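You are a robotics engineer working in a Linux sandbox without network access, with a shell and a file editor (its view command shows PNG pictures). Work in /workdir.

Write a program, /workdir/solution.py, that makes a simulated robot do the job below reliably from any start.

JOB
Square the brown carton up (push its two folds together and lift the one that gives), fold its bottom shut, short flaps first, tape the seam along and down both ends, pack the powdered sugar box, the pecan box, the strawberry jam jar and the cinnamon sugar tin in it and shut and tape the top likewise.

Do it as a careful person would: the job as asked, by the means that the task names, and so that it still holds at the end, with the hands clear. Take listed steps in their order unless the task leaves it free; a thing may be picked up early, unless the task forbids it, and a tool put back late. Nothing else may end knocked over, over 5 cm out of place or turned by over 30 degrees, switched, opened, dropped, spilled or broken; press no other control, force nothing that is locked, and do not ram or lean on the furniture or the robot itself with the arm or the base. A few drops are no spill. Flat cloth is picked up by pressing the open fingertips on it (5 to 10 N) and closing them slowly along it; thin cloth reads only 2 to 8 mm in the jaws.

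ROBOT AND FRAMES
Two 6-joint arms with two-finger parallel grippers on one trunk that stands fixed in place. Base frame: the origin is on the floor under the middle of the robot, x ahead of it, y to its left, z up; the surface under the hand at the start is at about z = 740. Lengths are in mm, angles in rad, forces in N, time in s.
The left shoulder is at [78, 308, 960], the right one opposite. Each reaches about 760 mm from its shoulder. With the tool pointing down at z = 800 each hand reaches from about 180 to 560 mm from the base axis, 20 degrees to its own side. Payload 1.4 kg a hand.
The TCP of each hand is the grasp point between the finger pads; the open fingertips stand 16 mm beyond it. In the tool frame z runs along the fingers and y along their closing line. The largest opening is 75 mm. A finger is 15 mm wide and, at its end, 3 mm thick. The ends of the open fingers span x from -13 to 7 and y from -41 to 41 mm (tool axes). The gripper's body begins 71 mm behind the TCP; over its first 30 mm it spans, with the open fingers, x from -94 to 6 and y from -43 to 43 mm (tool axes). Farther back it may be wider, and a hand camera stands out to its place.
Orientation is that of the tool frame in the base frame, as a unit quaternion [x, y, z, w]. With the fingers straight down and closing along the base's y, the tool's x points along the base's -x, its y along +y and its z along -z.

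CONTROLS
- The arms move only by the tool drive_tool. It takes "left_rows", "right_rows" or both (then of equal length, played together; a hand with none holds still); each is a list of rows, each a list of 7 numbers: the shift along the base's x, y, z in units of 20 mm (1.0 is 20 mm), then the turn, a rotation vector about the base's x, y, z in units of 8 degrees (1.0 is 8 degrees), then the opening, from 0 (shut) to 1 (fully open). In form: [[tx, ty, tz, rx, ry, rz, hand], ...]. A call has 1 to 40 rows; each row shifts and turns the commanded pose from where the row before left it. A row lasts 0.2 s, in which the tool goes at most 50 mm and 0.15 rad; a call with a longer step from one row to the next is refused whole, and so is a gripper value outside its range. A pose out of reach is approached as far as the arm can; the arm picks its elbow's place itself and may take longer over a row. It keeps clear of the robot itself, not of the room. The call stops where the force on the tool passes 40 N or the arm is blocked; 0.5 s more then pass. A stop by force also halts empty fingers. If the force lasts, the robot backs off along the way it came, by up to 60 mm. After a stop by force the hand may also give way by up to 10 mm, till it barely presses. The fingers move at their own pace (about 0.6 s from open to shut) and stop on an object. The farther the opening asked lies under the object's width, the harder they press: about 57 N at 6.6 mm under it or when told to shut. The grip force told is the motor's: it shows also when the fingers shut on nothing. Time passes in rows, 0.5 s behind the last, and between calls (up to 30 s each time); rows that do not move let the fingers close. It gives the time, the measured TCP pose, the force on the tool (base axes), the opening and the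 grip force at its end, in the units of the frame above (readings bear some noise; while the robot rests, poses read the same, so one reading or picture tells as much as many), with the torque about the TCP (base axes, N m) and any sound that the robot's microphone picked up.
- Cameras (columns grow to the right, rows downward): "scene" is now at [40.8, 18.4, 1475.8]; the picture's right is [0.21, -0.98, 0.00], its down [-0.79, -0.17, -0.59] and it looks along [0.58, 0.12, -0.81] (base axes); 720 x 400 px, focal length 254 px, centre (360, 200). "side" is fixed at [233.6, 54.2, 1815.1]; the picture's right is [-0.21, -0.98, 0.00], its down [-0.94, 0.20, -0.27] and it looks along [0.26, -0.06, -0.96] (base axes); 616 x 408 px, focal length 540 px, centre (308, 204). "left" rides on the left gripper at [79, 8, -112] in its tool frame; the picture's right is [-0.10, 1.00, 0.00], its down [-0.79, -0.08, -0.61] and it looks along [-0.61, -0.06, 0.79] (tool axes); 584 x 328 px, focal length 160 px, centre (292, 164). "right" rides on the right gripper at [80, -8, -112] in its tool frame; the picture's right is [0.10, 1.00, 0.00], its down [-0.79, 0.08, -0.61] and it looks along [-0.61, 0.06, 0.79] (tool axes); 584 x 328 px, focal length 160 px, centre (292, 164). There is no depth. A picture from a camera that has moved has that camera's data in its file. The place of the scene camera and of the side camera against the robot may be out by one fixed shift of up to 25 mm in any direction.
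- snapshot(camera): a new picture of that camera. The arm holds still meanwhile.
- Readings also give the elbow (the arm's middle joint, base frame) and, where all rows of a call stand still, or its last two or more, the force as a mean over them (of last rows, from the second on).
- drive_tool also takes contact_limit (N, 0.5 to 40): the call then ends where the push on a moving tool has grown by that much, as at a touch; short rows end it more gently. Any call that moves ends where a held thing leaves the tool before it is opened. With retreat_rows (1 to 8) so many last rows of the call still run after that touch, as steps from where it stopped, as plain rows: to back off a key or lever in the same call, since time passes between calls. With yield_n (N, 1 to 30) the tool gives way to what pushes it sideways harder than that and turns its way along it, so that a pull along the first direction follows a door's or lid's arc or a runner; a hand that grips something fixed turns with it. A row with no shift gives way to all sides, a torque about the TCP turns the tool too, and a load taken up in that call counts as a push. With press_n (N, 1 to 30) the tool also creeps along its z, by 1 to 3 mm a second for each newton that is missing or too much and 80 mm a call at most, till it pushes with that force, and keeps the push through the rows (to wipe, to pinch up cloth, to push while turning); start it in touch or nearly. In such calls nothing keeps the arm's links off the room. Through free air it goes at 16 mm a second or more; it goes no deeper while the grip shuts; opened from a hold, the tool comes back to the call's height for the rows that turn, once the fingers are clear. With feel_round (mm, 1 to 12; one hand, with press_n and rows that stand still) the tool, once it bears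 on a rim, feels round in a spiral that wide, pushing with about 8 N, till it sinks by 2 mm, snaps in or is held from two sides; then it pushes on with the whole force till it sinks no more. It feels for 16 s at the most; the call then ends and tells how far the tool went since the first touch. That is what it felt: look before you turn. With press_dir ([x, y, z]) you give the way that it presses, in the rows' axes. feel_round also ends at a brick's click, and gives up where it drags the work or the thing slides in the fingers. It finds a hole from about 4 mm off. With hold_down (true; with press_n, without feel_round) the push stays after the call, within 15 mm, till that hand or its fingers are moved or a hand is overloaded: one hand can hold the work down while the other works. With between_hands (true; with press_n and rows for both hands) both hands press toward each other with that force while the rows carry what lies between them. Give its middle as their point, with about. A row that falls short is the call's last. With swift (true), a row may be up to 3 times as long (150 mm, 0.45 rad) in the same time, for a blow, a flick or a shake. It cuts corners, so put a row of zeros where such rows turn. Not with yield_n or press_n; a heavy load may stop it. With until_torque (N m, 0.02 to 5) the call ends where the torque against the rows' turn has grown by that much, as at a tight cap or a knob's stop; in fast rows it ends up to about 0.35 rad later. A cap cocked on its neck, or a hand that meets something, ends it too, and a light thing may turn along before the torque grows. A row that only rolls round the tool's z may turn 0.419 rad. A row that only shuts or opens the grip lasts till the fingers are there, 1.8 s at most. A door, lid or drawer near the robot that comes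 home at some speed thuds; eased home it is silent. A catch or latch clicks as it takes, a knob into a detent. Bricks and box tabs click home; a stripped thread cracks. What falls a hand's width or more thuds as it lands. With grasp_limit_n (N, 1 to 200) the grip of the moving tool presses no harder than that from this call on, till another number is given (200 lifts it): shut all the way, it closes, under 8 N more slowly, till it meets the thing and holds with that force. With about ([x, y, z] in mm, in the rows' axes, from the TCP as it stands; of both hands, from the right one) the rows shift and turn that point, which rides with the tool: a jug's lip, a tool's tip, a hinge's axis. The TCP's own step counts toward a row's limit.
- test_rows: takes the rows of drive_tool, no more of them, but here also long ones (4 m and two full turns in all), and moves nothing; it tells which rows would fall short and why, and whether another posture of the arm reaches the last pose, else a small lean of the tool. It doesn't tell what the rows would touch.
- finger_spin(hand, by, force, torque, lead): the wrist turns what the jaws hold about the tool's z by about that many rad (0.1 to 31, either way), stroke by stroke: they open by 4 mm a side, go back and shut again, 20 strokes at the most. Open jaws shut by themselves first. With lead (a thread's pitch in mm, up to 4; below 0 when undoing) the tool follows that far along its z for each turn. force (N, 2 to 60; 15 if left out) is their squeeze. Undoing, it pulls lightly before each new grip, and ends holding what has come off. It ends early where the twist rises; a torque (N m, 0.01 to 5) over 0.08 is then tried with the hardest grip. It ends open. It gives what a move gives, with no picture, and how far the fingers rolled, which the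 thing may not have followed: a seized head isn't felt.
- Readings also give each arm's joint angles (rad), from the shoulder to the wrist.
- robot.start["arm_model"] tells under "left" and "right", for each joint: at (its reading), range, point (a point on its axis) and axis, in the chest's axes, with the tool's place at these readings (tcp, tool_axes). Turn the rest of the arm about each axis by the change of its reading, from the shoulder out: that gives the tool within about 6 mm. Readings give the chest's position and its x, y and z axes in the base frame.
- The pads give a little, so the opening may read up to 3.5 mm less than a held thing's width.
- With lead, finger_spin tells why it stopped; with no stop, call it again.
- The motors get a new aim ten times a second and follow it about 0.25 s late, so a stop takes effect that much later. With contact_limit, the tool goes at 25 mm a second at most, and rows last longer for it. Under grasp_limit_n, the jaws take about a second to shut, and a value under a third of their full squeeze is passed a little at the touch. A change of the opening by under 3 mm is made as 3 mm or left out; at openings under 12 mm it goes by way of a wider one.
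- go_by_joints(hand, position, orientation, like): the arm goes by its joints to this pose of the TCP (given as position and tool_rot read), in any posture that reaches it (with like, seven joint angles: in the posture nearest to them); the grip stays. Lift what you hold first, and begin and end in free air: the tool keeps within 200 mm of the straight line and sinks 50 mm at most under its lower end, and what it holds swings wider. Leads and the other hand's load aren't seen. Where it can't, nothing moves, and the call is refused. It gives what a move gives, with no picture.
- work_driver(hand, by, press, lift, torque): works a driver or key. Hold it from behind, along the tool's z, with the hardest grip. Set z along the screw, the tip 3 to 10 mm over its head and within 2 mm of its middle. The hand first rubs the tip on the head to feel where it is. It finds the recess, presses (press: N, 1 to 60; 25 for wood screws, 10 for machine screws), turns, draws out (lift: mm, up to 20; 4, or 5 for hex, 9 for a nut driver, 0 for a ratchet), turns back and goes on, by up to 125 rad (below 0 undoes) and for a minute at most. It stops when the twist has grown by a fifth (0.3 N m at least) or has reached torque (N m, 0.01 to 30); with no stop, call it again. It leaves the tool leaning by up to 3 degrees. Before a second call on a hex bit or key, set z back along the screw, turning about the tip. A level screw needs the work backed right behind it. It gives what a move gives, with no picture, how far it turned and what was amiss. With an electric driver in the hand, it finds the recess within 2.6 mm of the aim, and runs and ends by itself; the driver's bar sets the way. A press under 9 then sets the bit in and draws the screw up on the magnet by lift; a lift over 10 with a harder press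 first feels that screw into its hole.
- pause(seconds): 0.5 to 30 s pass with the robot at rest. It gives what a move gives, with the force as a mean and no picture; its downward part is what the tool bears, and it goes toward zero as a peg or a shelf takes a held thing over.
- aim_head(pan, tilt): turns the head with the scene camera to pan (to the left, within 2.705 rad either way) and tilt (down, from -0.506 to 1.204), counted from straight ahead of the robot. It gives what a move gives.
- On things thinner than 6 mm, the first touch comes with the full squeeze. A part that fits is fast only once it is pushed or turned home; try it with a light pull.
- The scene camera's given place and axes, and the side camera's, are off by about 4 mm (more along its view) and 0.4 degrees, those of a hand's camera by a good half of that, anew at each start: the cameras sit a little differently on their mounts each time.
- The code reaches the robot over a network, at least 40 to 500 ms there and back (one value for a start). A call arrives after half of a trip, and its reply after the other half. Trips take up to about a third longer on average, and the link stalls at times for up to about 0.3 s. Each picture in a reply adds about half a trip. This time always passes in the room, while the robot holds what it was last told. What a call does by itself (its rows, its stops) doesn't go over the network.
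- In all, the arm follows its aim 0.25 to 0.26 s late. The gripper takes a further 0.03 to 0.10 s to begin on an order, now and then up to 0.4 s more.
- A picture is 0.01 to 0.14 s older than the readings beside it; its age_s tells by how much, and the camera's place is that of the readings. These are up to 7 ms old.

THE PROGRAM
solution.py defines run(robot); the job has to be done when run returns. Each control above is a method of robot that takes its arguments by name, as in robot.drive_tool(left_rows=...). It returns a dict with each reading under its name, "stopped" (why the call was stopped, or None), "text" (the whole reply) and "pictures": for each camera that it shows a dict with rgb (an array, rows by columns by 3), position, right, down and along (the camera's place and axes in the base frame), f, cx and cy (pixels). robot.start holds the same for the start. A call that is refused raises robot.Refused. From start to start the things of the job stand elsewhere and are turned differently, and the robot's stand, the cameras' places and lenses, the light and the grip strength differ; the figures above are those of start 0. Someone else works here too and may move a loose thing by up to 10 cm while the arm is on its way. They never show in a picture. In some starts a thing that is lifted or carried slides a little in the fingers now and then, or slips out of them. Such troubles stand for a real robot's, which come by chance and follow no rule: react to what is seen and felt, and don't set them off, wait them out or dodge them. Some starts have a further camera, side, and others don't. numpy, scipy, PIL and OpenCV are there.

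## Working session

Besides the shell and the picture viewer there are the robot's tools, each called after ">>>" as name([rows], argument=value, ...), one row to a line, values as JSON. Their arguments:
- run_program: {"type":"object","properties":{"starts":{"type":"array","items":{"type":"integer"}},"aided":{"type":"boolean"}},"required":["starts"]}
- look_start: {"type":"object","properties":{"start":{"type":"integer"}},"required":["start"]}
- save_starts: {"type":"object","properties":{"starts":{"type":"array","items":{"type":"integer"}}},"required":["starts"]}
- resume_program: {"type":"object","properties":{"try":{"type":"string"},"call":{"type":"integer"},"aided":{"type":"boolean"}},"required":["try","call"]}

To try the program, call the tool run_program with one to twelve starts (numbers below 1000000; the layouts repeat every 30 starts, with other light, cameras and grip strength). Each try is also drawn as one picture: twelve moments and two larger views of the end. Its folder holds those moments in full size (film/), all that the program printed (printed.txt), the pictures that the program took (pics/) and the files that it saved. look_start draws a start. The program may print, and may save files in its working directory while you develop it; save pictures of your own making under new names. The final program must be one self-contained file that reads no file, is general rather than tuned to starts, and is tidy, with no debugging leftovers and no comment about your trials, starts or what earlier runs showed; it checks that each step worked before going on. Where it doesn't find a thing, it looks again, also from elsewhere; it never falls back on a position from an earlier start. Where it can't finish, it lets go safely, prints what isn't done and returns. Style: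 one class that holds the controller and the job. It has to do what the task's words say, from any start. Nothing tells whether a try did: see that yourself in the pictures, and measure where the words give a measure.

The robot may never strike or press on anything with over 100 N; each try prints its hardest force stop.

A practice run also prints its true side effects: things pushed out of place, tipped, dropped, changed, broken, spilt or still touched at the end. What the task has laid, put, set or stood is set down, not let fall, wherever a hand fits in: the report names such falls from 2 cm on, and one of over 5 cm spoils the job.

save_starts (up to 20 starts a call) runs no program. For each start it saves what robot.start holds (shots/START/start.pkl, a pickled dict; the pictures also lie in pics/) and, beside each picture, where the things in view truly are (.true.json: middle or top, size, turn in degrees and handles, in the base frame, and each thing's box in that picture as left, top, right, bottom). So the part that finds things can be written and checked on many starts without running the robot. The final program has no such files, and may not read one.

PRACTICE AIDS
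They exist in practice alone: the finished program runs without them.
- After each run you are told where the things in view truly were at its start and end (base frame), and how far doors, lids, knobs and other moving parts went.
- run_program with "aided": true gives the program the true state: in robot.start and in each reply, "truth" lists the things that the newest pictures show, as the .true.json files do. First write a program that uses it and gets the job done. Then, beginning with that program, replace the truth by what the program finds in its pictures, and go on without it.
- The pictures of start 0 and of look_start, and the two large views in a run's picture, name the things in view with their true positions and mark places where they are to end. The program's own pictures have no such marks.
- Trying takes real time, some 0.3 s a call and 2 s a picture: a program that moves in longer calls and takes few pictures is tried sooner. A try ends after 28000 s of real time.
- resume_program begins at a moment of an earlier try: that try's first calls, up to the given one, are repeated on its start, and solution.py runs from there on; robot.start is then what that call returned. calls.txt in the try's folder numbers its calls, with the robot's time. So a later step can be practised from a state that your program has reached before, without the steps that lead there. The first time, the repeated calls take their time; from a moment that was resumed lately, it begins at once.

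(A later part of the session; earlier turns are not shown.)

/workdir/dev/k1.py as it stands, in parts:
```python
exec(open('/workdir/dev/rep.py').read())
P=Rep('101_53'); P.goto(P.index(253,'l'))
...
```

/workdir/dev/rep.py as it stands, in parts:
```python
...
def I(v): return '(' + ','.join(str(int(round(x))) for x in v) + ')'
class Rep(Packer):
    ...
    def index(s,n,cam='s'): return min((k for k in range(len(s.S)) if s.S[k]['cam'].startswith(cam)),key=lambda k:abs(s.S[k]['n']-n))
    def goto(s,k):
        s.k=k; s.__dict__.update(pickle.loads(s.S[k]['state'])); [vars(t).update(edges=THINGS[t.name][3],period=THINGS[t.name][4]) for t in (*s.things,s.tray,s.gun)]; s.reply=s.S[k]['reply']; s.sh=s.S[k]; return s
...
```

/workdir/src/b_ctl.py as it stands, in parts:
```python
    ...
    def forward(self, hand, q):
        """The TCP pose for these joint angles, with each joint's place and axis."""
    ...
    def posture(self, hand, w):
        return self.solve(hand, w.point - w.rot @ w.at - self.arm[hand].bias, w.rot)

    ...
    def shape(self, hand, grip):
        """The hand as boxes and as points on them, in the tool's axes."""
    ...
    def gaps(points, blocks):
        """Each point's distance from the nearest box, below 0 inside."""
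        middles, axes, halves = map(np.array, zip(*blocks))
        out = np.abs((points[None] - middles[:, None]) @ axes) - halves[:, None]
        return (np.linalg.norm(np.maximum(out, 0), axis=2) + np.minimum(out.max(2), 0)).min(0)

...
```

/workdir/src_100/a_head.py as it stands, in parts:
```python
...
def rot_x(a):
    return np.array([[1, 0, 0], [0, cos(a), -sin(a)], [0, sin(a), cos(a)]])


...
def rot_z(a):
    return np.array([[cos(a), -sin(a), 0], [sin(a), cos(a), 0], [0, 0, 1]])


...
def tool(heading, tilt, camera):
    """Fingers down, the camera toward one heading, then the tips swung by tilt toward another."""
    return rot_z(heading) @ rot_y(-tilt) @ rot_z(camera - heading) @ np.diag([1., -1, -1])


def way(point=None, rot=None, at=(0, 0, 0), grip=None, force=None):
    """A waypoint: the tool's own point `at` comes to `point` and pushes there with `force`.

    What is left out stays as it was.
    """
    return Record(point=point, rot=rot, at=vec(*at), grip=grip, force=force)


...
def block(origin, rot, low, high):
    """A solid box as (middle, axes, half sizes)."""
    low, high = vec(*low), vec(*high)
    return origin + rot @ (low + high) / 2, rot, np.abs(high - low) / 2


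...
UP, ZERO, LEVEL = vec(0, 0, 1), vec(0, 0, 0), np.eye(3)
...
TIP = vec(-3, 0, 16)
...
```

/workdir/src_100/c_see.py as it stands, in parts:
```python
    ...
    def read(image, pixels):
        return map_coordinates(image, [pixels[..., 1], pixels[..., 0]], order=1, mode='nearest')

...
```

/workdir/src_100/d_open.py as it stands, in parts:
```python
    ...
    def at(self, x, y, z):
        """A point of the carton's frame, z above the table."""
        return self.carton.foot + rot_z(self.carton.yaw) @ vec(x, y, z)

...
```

View /workdir/view/a.png

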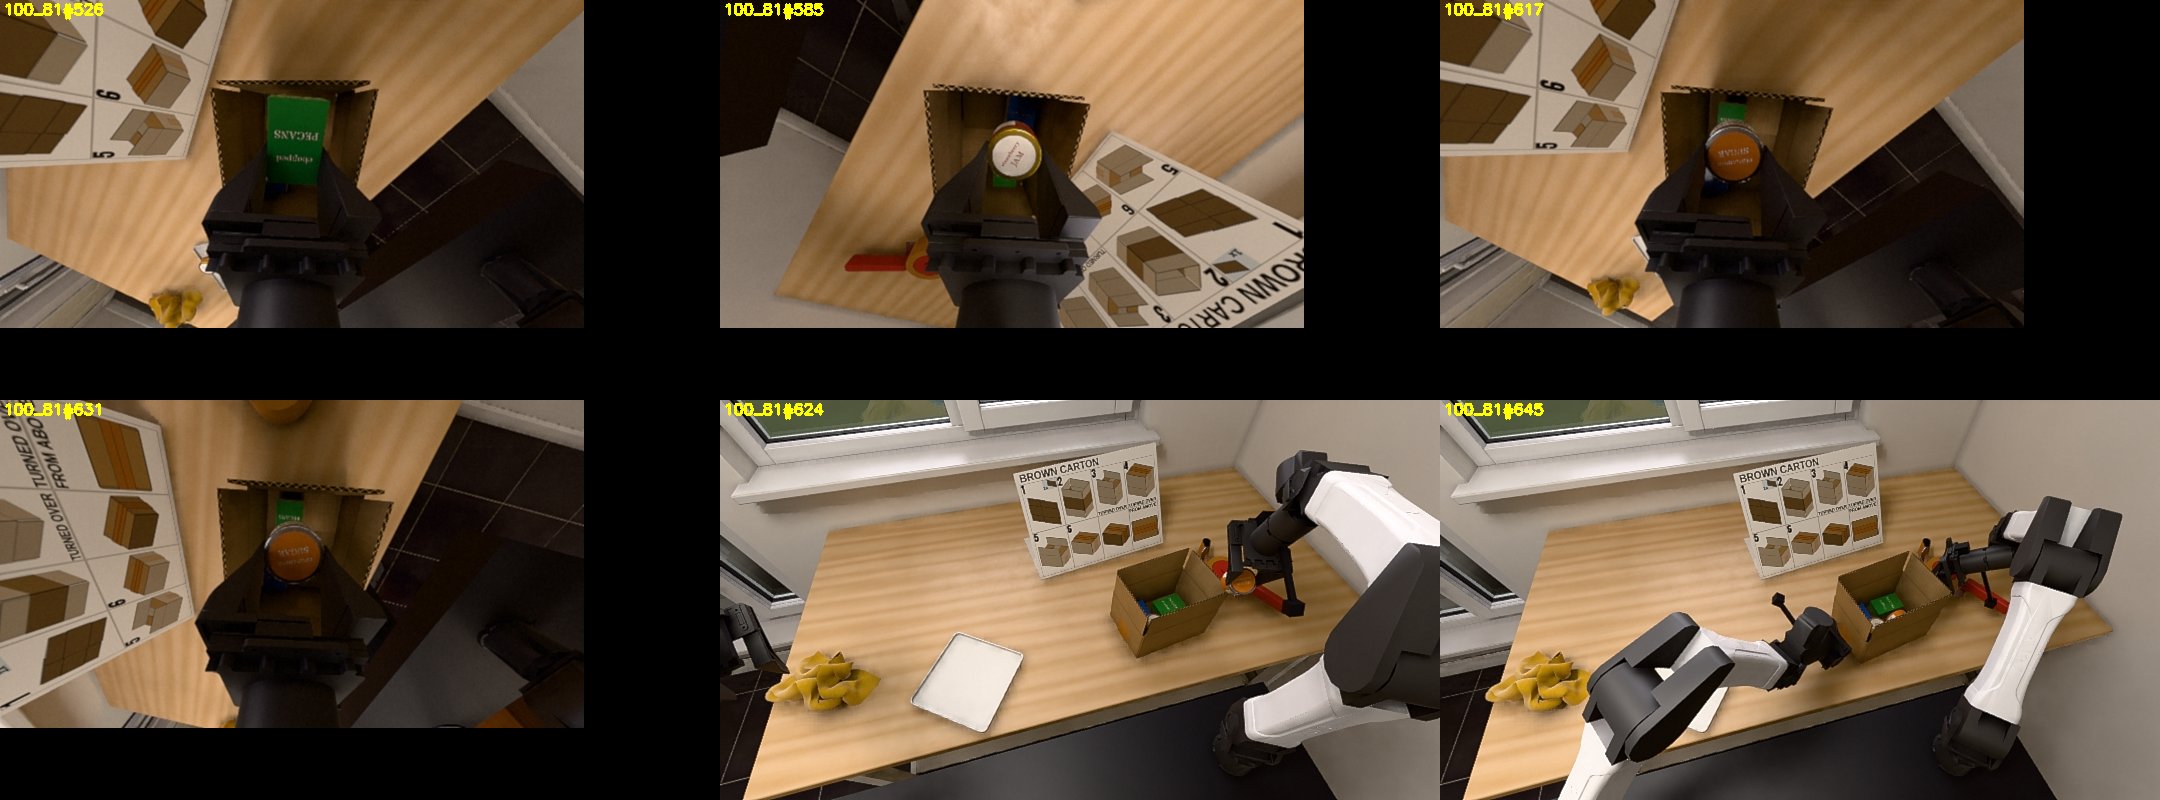

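```bash
cd /workdir; for it in sugar pecan jar tin; do echo == $it; grep -h -A2 "stow:7 .* $it(" runs/09[4-9]*/log.txt runs/10*/log.txt | grep -v "^--" | sed 's/| c.*yaw/yaw/; s/th [0-9]*//; s/the right forearm leant on something, up to/LEANT/; s/^#[0-9]* //' | awk '/stow:7/{printf "\n"} {printf "%s || ", $0}' | sed 's/stow:[0-9]* //g; s/ w[0-9]*//g; s/'$it'//g; s/yaw //g' | cut -c1-220; echo; done
```

```text
== sugar

r(-47,37,59) e(0,1,4) F(0,1,-2) (-55,26,55) h30,49 -56   || r(-46,39,48) e(1,3,5) F(0,1,-2) (-54,28,44) h19,50 -57   || r(-45,33,46) e(2,1,3) F(-1,1,-1) (-54,33,25) h7,36 -56   || 
r(-47,37,61) e(0,1,6) F(0,1,-1) (-48,39,49) h24,50 -61   || r(-47,37,50) e(0,1,7) F(0,1,-1) (-48,39,38) h13,50 -61   || r(-45,33,48) e(2,1,5) F(0,1,-1) (-49,44,26) h7,37 -58   || 
r(-46,36,56) e(1,0,1) F(-1,1,-2) (-52,37,51) h27,48 -64   || r(-46,34,42) e(1,-1,-1) F(-1,1,-4) (-53,36,37) h13,48 -64   || r(-47,30,40) e(0,-2,-3) F(0,0,-3) (-53,40,26) h7,37 -62   || 
r(-47,36,57) e(0,1,2) F(0,0,0) (-61,35,49) h23,53 -63   || r(-46,35,42) e(1,-1,-1) F(0,0,-2) (-59,33,34) h8,52 -63   || r(-44,31,40) e(3,-1,-3) F(0,-1,0) (-61,38,25) h7,37 -61   || 
r(-48,39,53) e(-1,3,-2) F(1,-1,1) (-60,35,47) h21,52 -56   || r(-46,42,47) e(1,6,4) F(1,-1,-2) (-58,38,42) h16,51 -57   || r(-49,37,44) e(-2,4,1) F(1,-1,-2) (-60,42,26) h7,37 -54    >>LEANT 6 N || 
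r(-46,38,57) e(1,2,2) F(-1,0,-1) (-46,38,49) h24,50 -61   || r(-42,37,43) e(5,1,0) F(-1,0,-2) (-42,39,36) h12,48 -61   || r(-41,35,42) e(6,2,-1) F(-1,-1,0) (-42,44,25) h7,37 -60   || 
r(-47,34,58) e(0,-1,3) F(-1,0,-1) (-54,33,55) h28,53 -65   || r(-41,34,43) e(6,-2,0) F(-1,1,-2) (-49,34,41) h15,51 -65   || r(-40,32,42) e(7,0,-2) F(-1,0,-1) (-49,39,26) h7,37 -64   || 
r(-49,34,57) e(-2,-2,2) F(0,0,0) (-52,29,52) h27,50 -58   || r(-48,35,49) e(-1,-1,6) F(0,0,-2) (-50,30,45) h20,51 -57   || r(-49,32,46) e(-2,0,3) F(0,-1,-2) (-51,34,25) h7,36 -54   || 
r(-49,38,55) e(-2,2,0) F(1,-1,2) (-47,40,48) h24,49 -58   || r(-49,38,42) e(-2,2,-1) F(1,-1,0) (-47,40,36) h12,48 -58   || r(-46,33,40) e(1,1,-3) F(1,-2,2) (-45,43,25) h7,37 -56  rT=-3 || 
r(-46,40,57) e(1,4,2) F(0,0,0) (-49,40,50) h24,51 -63   || r(-44,38,40) e(3,2,-3) F(0,0,-2) (-46,38,34) h9,49 -63   || r(-44,33,40) e(3,1,-3) F(0,0,-2) (-47,41,25) h7,37 -61   || 
r(-49,35,57) e(-2,-1,2) F(1,-1,1) (-51,38,50) h25,51 -63   || r(-48,33,41) e(-1,-3,-2) F(1,-1,0) (-50,37,35) h10,50 -63   || r(-45,29,40) e(2,-3,-3) F(0,-1,1) (-51,40,25) h7,37 -61   || 
r(-47,36,57) e(0,0,2) F(0,0,-1) (-44,34,59) h35,48 -60   || r(-44,33,42) e(3,-3,-1) F(-1,1,-2) (-41,32,45) h22,46 -60   || r(-42,30,40) e(5,-2,-3) F(-1,0,-1) (-40,36,25) h7,37 -59   || 
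r(-47,34,54) e(0,-2,-1) F(-1,0,-1) (-53,36,41) h15,51 -62   || r(-45,35,43) e(2,-1,0) F(-1,0,-3) (-52,36,31) h6,51 -62    >>LEANT 4 N || r(-41,33,41) e(6,1,-2) F(-1,0,-1) (-52,42,25) h7,37 -63  bT=4  >>LEANT 5 N || 
r(-46,35,56) e(1,-1,1) F(0,0,0) (-53,36,49) h25,48 -63   || r(-44,34,43) e(3,-2,0) F(0,0,-1) (-50,36,36) h12,48 -62   || r(-42,31,41) e(5,-2,-2) F(-1,0,-1) (-51,41,25) h7,37 -60   || 
r(-47,37,57) e(0,1,2) F(0,0,-1) (-51,24,53) h29,49 -63   || r(-45,35,44) e(2,-1,1) F(0,1,-3) (-50,23,40) h16,48 -63   || r(-42,33,41) e(5,1,-2) F(-1,0,-1) (-50,29,25) h7,37 -61  rT=-3 || 
r(-47,36,57) e(0,0,2) F(0,0,0) (-49,39,52) h27,51 -60   || r(-46,34,41) e(1,-2,-2) F(0,0,-2) (-48,37,36) h11,51 -60   || r(-43,30,39) e(4,-3,-4) F(0,0,0) (-48,42,25) h7,37 -58   || 
r(-48,35,53) e(-1,-1,-2) F(0,0,-1) (-59,34,52) h26,52 -59   || r(-47,35,46) e(0,-1,3) F(0,0,-4) (-59,34,46) h20,51 -59   || r(-47,32,45) e(0,-1,2) F(0,0,-2) (-62,38,25) h7,37 -57  bT=4  >>LEANT 4 N || 

== pecan

r(49,38,60) e(2,2,5) F(0,0,0) (31,30,58) h35,46 -56   || r(49,38,48) e(2,2,5) F(0,0,0) (31,30,46) h23,46 -56   || r(48,30,44) e(1,-2,1) F(-1,0,1) (31,35,23) h7,32 -59   || 
r(47,39,62) e(0,3,7) F(0,0,-1) (38,39,61) h39,45 -58   || r(47,40,52) e(0,4,9) F(1,0,-1) (39,41,51) h28,45 -59   || r(47,34,49) e(0,1,6) F(1,1,-1) (40,45,24) h7,33 -61   || 
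r(49,35,57) e(2,-1,2) F(-1,0,1) (45,42,59) h35,48 -63   || r(44,29,37) e(-3,-7,-6) F(-1,0,0) (41,35,38) h16,44 -63   || r(44,24,35) e(-3,-8,-8) F(-1,0,1) (42,37,23) h7,33 -63   || 
r(48,37,57) e(1,1,2) F(-1,-1,1) (39,33,58) h34,47 -61   || r(44,28,36) e(-3,-8,-7) F(-1,0,0) (36,25,37) h15,44 -62   || r(42,21,34) e(-5,-11,-9) F(0,0,0) (36,28,23) h7,33 -62   || 
r(48,40,55) e(1,4,0) F(1,1,-3) (34,38,44) h19,49 -56   || r(48,39,43) e(1,3,0) F(1,1,-5) (34,37,32) h7,49 -56   || r(43,28,33) e(-4,-5,-10) F(1,0,-3) (32,39,23) h7,33 -57   || 
r(48,37,58) e(1,1,3) F(0,0,-1) (38,38,59) h37,45 -60   || r(46,36,44) e(-1,0,1) F(0,0,-3) (37,37,45) h23,44 -61   || r(43,26,36) e(-4,-7,-7) F(1,0,-2) (37,36,23) h7,33 -61   || 
r(50,36,60) e(3,0,5) F(-1,0,2) (42,34,53) h31,45 -64   || r(47,30,38) e(0,-6,-5) F(-2,-1,2) (38,28,32) h11,42 -64   || r(45,24,35) e(-2,-8,-8) F(-2,-1,2) (37,30,23) h7,33 -65   || 
r(46,34,56) e(-1,-2,1) F(0,0,0) (46,26,68) h46,44 -60   || r(42,27,37) e(-5,-9,-6) F(0,0,-1) (43,19,50) h30,41 -60   || r(41,21,35) e(-6,-12,-8) F(0,0,0) (42,24,23) h7,32 -61   || 
r(47,39,57) e(0,3,2) F(1,0,-3) (46,42,55) h32,45 -56   || r(40,29,35) e(-7,-7,-8) F(1,1,-3) (39,32,34) h13,41 -56   || r(39,23,31) e(-8,-9,-12) F(0,0,0) (40,35,23) h7,33 -56   || 
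r(50,40,58) e(3,4,3) F(1,1,-3) (42,38,59) h35,47 -63   || r(44,33,36) e(-3,-3,-7) F(1,1,-4) (37,32,38) h16,44 -63   || r(42,26,34) e(-5,-7,-9) F(1,1,-2) (37,36,23) h7,33 -63   || 
r(46,36,58) e(-1,0,3) F(1,1,-2) (42,39,56) h33,47 -61   || r(41,28,36) e(-6,-8,-7) F(1,1,-2) (37,31,35) h13,44 -62   || r(40,23,35) e(-7,-10,-9) F(1,1,-2) (39,34,24) h7,33 -62   || 
r(48,35,59) e(1,-1,4) F(0,0,0) (40,35,60) h38,45 -58   || r(48,36,49) e(1,0,6) F(-1,0,-2) (40,37,51) h29,45 -58   || r(47,30,42) e(0,-2,-1) F(-1,-1,0) (41,42,24) h8,33 -60   || 
r(47,36,55) e(0,0,0) F(0,0,0) (46,37,50) h28,43 -63   || r(46,34,41) e(-1,-2,-2) F(0,0,-2) (45,35,37) h15,43 -63   || r(48,29,39) e(1,-3,-4) F(-1,0,-2) (46,39,23) h7,33 -65   || 
r(49,36,58) e(2,0,3) F(-1,0,0) (40,37,59) h36,45 -60   || r(43,27,37) e(-4,-8,-6) F(0,0,0) (34,29,39) h17,43 -60   || r(42,22,35) e(-5,-10,-8) F(0,0,1) (34,32,23) h7,33 -60   || 
r(49,38,58) e(2,2,3) F(-1,-1,1) (33,29,58) h36,45 -63   || r(44,31,39) e(-3,-5,-4) F(-1,-1,1) (29,22,39) h17,43 -63   || r(43,24,35) e(-4,-9,-8) F(-1,-1,2) (30,23,23) h7,33 -63   || 
r(48,35,58) e(1,-1,2) F(0,0,0) (36,36,61) h39,45 -59   || r(44,27,36) e(-3,-9,-7) F(-1,0,1) (30,29,40) h19,42 -59   || r(41,22,33) e(-6,-10,-10) F(-1,0,2) (31,32,23) h7,33 -59   || 
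r(47,36,55) e(1,0,0) F(-1,-1,1) (47,32,54) h30,49 -57   || r(41,23,30) e(-6,-13,-13) F(-1,0,1) (40,19,30) h7,46 -57   || r(40,21,31) e(-7,-12,-12) F(-1,-1,2) (41,20,23) h7,33 -57   || 

== jar

r(-40,-24,63) e(0,1,3) F(0,0,-1) (-43,-33,54) h29,50 -59   || r(-38,-22,55) e(2,3,7) F(0,0,-2) (-42,-31,45) h21,49 -59   || r(-38,-19,54) e(2,4,6) F(0,0,-1) (-32,-33,28) h3,51 -58   || 
r(-37,-23,61) e(3,2,1) F(-1,0,-1) (-31,-26,52) h28,47 -64   || r(-35,-24,45) e(5,1,-3) F(-1,0,-2) (-29,-26,35) h11,48 -64   || r(-34,-21,44) e(6,1,-4) F(-1,0,-2) (-24,-30,29) h2,53 -63  bT=-3 || 
r(-40,-23,58) e(0,2,-2) F(0,0,1) (-38,-27,53) h29,48 -62   || r(-37,-22,43) e(3,3,-5) F(0,-1,1) (-33,-26,39) h15,48 -62   || r(-37,-20,43) e(3,3,-5) F(0,-1,1) (-26,-27,29) h3,51 -62  bT=-6 || 
r(-42,-20,59) e(-2,5,-1) F(1,-1,1) (-44,-26,39) h15,48 -64   || r(-36,-11,50) e(4,14,2) F(0,-1,-1) (-37,-16,31) h8,47 -67    >>LEANT 5 N || r(-35,-8,49) e(5,15,1) F(1,-1,0) (-32,-16,29) h4,50 -67    >>LEANT 6 N || 
r(-39,-24,62) e(1,1,2) F(0,0,-1) (-35,-25,55) h31,48 -58   || r(-37,-24,46) e(3,1,-2) F(0,0,-1) (-32,-24,40) h16,48 -58   || r(-37,-21,45) e(3,2,-3) F(0,0,0) (-26,-25,29) h2,54 -58  bT=-6 || 
r(-51,-26,62) e(-2,-1,2) F(1,0,1) (-60,-25,58) h34,49 -68   || r(-43,-15,52) e(6,11,4) F(0,-1,1) (-51,-13,49) h25,48 -73    >>LEANT 5 N || r(-42,-12,51) e(7,10,3) F(0,-1,1) (-50,-14,30) h8,45 -72  bT=-3  >>LEANT 5 N || 
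r(-51,-26,61) e(-2,-1,1) F(1,0,4) (-46,-31,49) h24,50 -58   || r(-48,-26,45) e(1,-1,-3) F(1,0,2) (-43,-29,34) h10,49 -58  bT=-3 || r(-48,-22,44) e(1,1,-4) F(1,0,3) (-42,-32,31) h8,46 -57  bT=-7 || 
r(-51,-22,57) e(-2,3,-3) F(2,-1,5) (-55,-20,49) h25,48 -56   || r(-45,-15,47) e(4,10,-1) F(1,-1,3) (-48,-12,40) h16,47 -58   || r(-44,-12,46) e(6,11,-2) F(1,-1,3) (-44,-13,30) h7,45 -58  bT=-3  >>LEANT 5 N || 
r(-49,-21,61) e(0,4,1) F(0,0,-1) (-47,-22,52) h29,47 -63   || r(-44,-15,50) e(5,10,2) F(0,-1,-2) (-41,-15,42) h19,46 -64   || r(-44,-13,49) e(5,9,1) F(0,-1,-2) (-41,-15,30) h7,45 -64  bT=-3  >>LEANT 4 N || 
r(-52,-24,61) e(-3,1,1) F(2,0,4) (-51,-23,58) h34,47 -62   || r(-48,-21,47) e(1,4,-1) F(2,-1,3) (-47,-20,44) h21,46 -62   || r(-48,-19,46) e(1,3,-2) F(2,-1,4) (-45,-22,30) h8,45 -61   || 
r(-48,-25,61) e(1,0,1) F(0,0,0) (-46,-25,55) h30,50 -59   || r(-42,-18,51) e(7,7,3) F(-1,0,-2) (-39,-18,46) h22,47 -62   || r(-42,-14,50) e(7,8,2) F(-1,-1,-1) (-33,-18,30) h3,55 -61  bT=-4  >>LEANT 4 N || 
r(-49,-27,59) e(0,-2,-1) F(0,0,1) (-43,-28,52) h27,50 -65   || r(-42,-16,49) e(7,9,1) F(-1,-1,0) (-36,-16,42) h18,48 -66  up[0,100,-4]   >>LEANT 5 N || r(-41,-15,48) e(8,8,0) F(-1,-1,0) (-29,-17,29) h2,54 -65  bT=-4  >>L
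r(-50,-25,62) e(-1,0,2) F(0,0,0) (-50,-24,58) h34,48 -60   || r(-45,-23,48) e(4,2,0) F(0,0,-1) (-46,-22,45) h20,49 -61  bT=-3 || r(-45,-20,47) e(4,2,-1) F(0,0,0) (-44,-24,30) h7,45 -60  bT=-7 || 
r(-49,-26,61) e(0,-1,1) F(0,0,0) (-49,-24,51) h27,47 -59   || r(-45,-25,47) e(4,0,-1) F(-1,0,-2) (-45,-23,36) h12,47 -59  bT=-3 || r(-44,-21,46) e(5,1,-2) F(-1,0,-1) (-44,-25,30) h7,45 -58  bT=-6 || 
r(-50,-26,59) e(-1,-1,-1) F(1,0,3) (-54,-26,51) h28,47 -57   || r(-42,-15,49) e(7,10,1) F(0,-1,2) (-45,-15,42) h18,48 -61    >>LEANT 5 N || r(-42,-14,47) e(7,9,-1) F(0,-1,3) (-34,-15,29) h2,55 -60  bT=-4  >>LEANT 5 N || 

== tin

r(41,-20,65) e(1,6,5) F(0,0,-1) (25,-27,58) h36,45 -63   || r(42,-20,53) e(2,5,5) F(0,0,-1) (25,-27,47) h24,45 -63   || r(41,-19,52) e(1,4,4) F(0,0,-1) (23,-28,27) h6,42 -61   || 
r(42,-24,63) e(2,2,3) F(0,0,-1) (30,-19,59) h36,46 -65   || r(39,-24,45) e(-1,1,-3) F(0,0,-1) (28,-19,42) h18,47 -65   || r(37,-23,42) e(-3,-1,-6) F(0,0,0) (31,-20,27) h7,41 -63   || 
r(45,-21,64) e(5,4,4) F(0,0,-3) (27,-23,62) h33,57 -62   || r(43,-23,46) e(3,2,-2) F(-1,-1,-3) (24,-25,47) h5,83 -62   || r(37,-21,41) e(-3,2,-7) F(0,-1,0) (19,-27,37) h-5,84 -60   || 
r(39,-20,60) e(-1,5,0) F(1,0,-2) (29,-27,56) h34,45 -67   || r(38,-18,45) e(-2,7,-3) F(1,-1,-3) (28,-25,42) h20,45 -67   || r(38,-14,43) e(-2,8,-5) F(1,-1,-2) (27,-26,28) h7,41 -66   || 
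r(41,-20,65) e(1,5,5) F(0,0,-1) (31,-19,63) h41,44 -60   || r(38,-22,46) e(-2,3,-2) F(0,-1,-1) (27,-20,45) h22,45 -60   || r(37,-21,44) e(-3,2,-4) F(0,-1,0) (26,-22,27) h5,44 -58   || 
r(49,-26,63) e(0,0,3) F(1,1,-2) (39,-28,56) h34,45 -72   || r(46,-20,48) e(-3,5,0) F(1,0,-2) (36,-22,42) h20,44 -72   || r(45,-18,47) e(-4,4,-1) F(1,0,-1) (35,-25,28) h7,41 -71   || 
r(49,-21,63) e(0,4,3) F(0,0,-1) (43,-24,61) h39,43 -60   || r(48,-20,60) e(-1,5,12) F(2,0,-6) (45,-24,59) h38,43 -60   || r(43,-26,44) e(-6,-4,-4) F(0,0,-1) (40,-44,40) h-4,88 -57   || 
r(47,-18,60) e(-2,7,0) F(2,-1,-3) (41,-16,52) h30,45 -57   || r(45,-19,44) e(-4,6,-4) F(2,-1,-4) (39,-16,38) h16,44 -57   || r(43,-18,40) e(-6,5,-8) F(1,-1,-2) (38,-21,27) h7,41 -55   || 
r(50,-21,63) e(1,4,3) F(1,0,-2) (48,-22,51) h28,45 -64   || r(46,-23,45) e(-3,2,-3) F(1,0,-3) (46,-24,34) h11,46 -64   || r(45,-23,42) e(-4,0,-6) F(1,0,-2) (45,-26,27) h7,41 -62   || 
r(47,-23,62) e(-2,2,2) F(1,0,-3) (42,-21,55) h33,45 -62   || r(44,-22,45) e(-5,3,-3) F(1,0,-3) (39,-20,39) h17,44 -62   || r(43,-22,43) e(-6,0,-5) F(1,0,-2) (38,-20,28) h7,41 -60   || 
r(50,-20,64) e(1,5,4) F(0,-1,0) (44,-20,59) h38,43 -60   || r(47,-21,47) e(-2,4,-1) F(0,-1,-1) (42,-21,43) h21,44 -60   || r(45,-21,45) e(-4,1,-3) F(0,-1,0) (41,-22,28) h7,41 -59   || 
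r(50,-23,60) e(1,2,0) F(-1,-1,1) (41,-21,55) h34,42 -65   || r(47,-22,44) e(-2,3,-4) F(-1,-1,0) (39,-21,39) h18,43 -65   || r(47,-21,43) e(-2,1,-5) F(-1,-1,1) (39,-22,27) h7,41 -63   || 
r(50,-22,63) e(1,3,3) F(-1,-1,2) (39,-18,62) h41,42 -60   || r(51,-20,60) e(2,5,12) F(0,0,-3) (41,-17,60) h39,42 -60   || r(46,-25,44) e(-3,-2,-4) F(-1,0,1) (37,-23,40) h4,72 -58   || 
r(50,-22,64) e(1,3,4) F(0,0,-1) (32,-31,56) h34,44 -63   || r(45,-23,46) e(-4,2,-2) F(0,0,-1) (29,-31,39) h17,44 -63   || r(44,-20,45) e(-5,3,-3) F(0,-1,0) (28,-35,28) h7,41 -61   || 
r(50,-20,64) e(1,5,4) F(0,-1,1) (43,-19,59) h37,44 -58   || r(47,-24,46) e(-2,1,-2) F(0,-1,0) (40,-21,42) h20,45 -57   || r(46,-23,44) e(-3,-1,-4) F(-1,-1,1) (40,-28,27) h7,41 -55   || 
r(50,-20,69) e(1,5,9) F(1,-1,-2) (41,-24,61) h39,43 -57   || r(53,-18,65) e(4,7,17) F(1,0,-7) (46,-21,60) h38,43 -57   || !! TROUBLE the cinnamon sugar  does not come down in the carton || 
r(50,-21,67) e(1,4,7) F(0,-1,-2) (38,-27,61) h38,45 -81   || r(53,-21,62) e(4,4,14) F(1,0,-7) (42,-25,58) h38,41 -81   || r(43,-21,45) e(-6,2,-3) F(0,-1,1) (36,-26,47) h12,69 -80    >>LEANT 4 N || 
```

```bash
cd /workdir; cat > dev/k2.py <<'E'
exec(open('/workdir/dev/rep.py').read())
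P=Rep('100_81'); P.goto(P.index(585,'r')); P.arm['right'].bias=ZERO
c=P.carton; C=rot_z(c.yaw); print(c.foot,c.yaw)
W=dict(left=block(c.foot,C,(-104,-74,0),(-100,74,180)),right=block(c.foot,C,(100,-74,0),(104,74,180)),near=block(c.foot,C,(-104,-74,0),(104,-70,180)),far=block(c.foot,C,(-104,70,0),(104,74,180)))
def parts(w,grip):
    q=P.posture('right',w)[0]; point,rot,places,axes=P.forward('right',q); pts=point+P.shape('right',grip)[1]@rot.T
    mot=np.array([places[4]+axes[4]*d for d in (0,30,62)])
    return ' '.join(f"{n[0]}{P.gaps(pts,[b]).min():.0f}/{P.gaps(mot,[b]).min()-36:.0f}" for n,b in W.items()), I(C.T@(mot[2]-c.foot)), q.round()
for end in (-1,1):
  for x,y,lean,tilt,high,grip in ((47,36,15,16,45,50),(47,36,15,16,34,50),(49,-25,-4,14,50,52),(49,-25,-4,14,45,52),(49,-29,-7,14,48,52),(49,-33,-10,14,48,52),(49,-33,-10,18,48,52),(49,-25,-4,10,50,52),(55,-25,-4,14,50,52)):
    cam=90-90*end; w=way(P.at(x*end,y,high),C@rot_x(lean)@tool(cam,tilt,cam),TIP,grip)
    print(end,x,y,lean,tilt,high,*parts(w,grip))
E
python3 dev/k2.py
```

```text
[ 450. -235.  740.] -56.967031361090164
-1 47 36 15 16 45 l-0/109 r26/3 n27/32 f-0/1 (73,47,209) [ 4. 41. 97. 37. 21. 59.]
-1 47 36 15 16 34 l-0/107 r24/-4 n27/29 f-0/-7 (73,47,198) [ 4. 43. 97. 35. 21. 59.]
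-1 49 -25 -4 14 50 l7/104 r32/8 n0/31 f38/3 (64,40,205) [ 4. 42. 93. 56. 10. 61.]
-1 49 -25 -4 14 45 l3/103 r32/5 n0/29 f38/0 (64,40,200) [ 4. 42. 93. 55. 10. 61.]
-1 49 -29 -7 14 48 l5/103 r32/5 n-0/34 f36/-4 (64,44,200) [ 4. 43. 90. 59.  9. 61.]
-1 49 -33 -10 14 48 l4/103 r32/4 n-1/38 f34/-9 (63,49,196) [ 5. 45. 88. 62.  8. 62.]
-1 49 -33 -10 18 48 l6/113 r25/-11 n-2/34 f35/-11 (76,46,188) [ 3. 47. 86. 65. 11. 60.]
-1 49 -25 -4 10 50 l-0/94 r39/23 n1/35 f38/8 (51,41,213) [ 6. 39. 95. 54.  7. 62.]
-1 55 -25 -4 14 50 l4/98 r38/13 n0/31 f38/3 (58,40,206) [ 5. 41. 94. 55. 10. 61.]
1 47 36 15 16 45 l26/26 r-0/96 n27/32 f-0/12 (-25,49,224) [  15.   33.  113.   15.  -11. -108.]
1 47 36 15 16 34 l24/23 r-0/93 n27/29 f-0/3 (-25,49,213) [  15.   34.  113.   13.  -11. -108.]
1 49 -25 -4 14 50 l32/39 r6/84 n0/31 f38/9 (-14,45,218) [  14.   34.  107.   39.  -15. -110.]
1 49 -25 -4 14 45 l32/36 r3/83 n0/29 f38/5 (-14,45,213) [  14.   34.  107.   38.  -15. -110.]
1 49 -29 -7 14 48 l32/37 r3/83 n-0/34 f36/2 (-14,50,212) [  14.   35.  104.   42.  -16. -110.]
1 49 -33 -10 14 48 l32/37 r3/82 n-1/38 f34/-5 (-15,54,207) [  14.   37.  102.   46.  -16. -110.]
1 49 -33 -10 18 48 l25/24 r4/94 n-2/34 f35/-9 (-28,54,202) [  16.   37.  104.   43.  -20. -108.]
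1 49 -25 -4 10 50 l39/52 r-0/73 n1/35 f38/13 (-1,45,222) [  12.   34.  104.   42.  -11. -112.]
1 55 -25 -4 14 50 l38/44 r3/78 n0/31 f38/10 (-7,45,218) [  13.   34.  106.   39.  -14. -111.]
```

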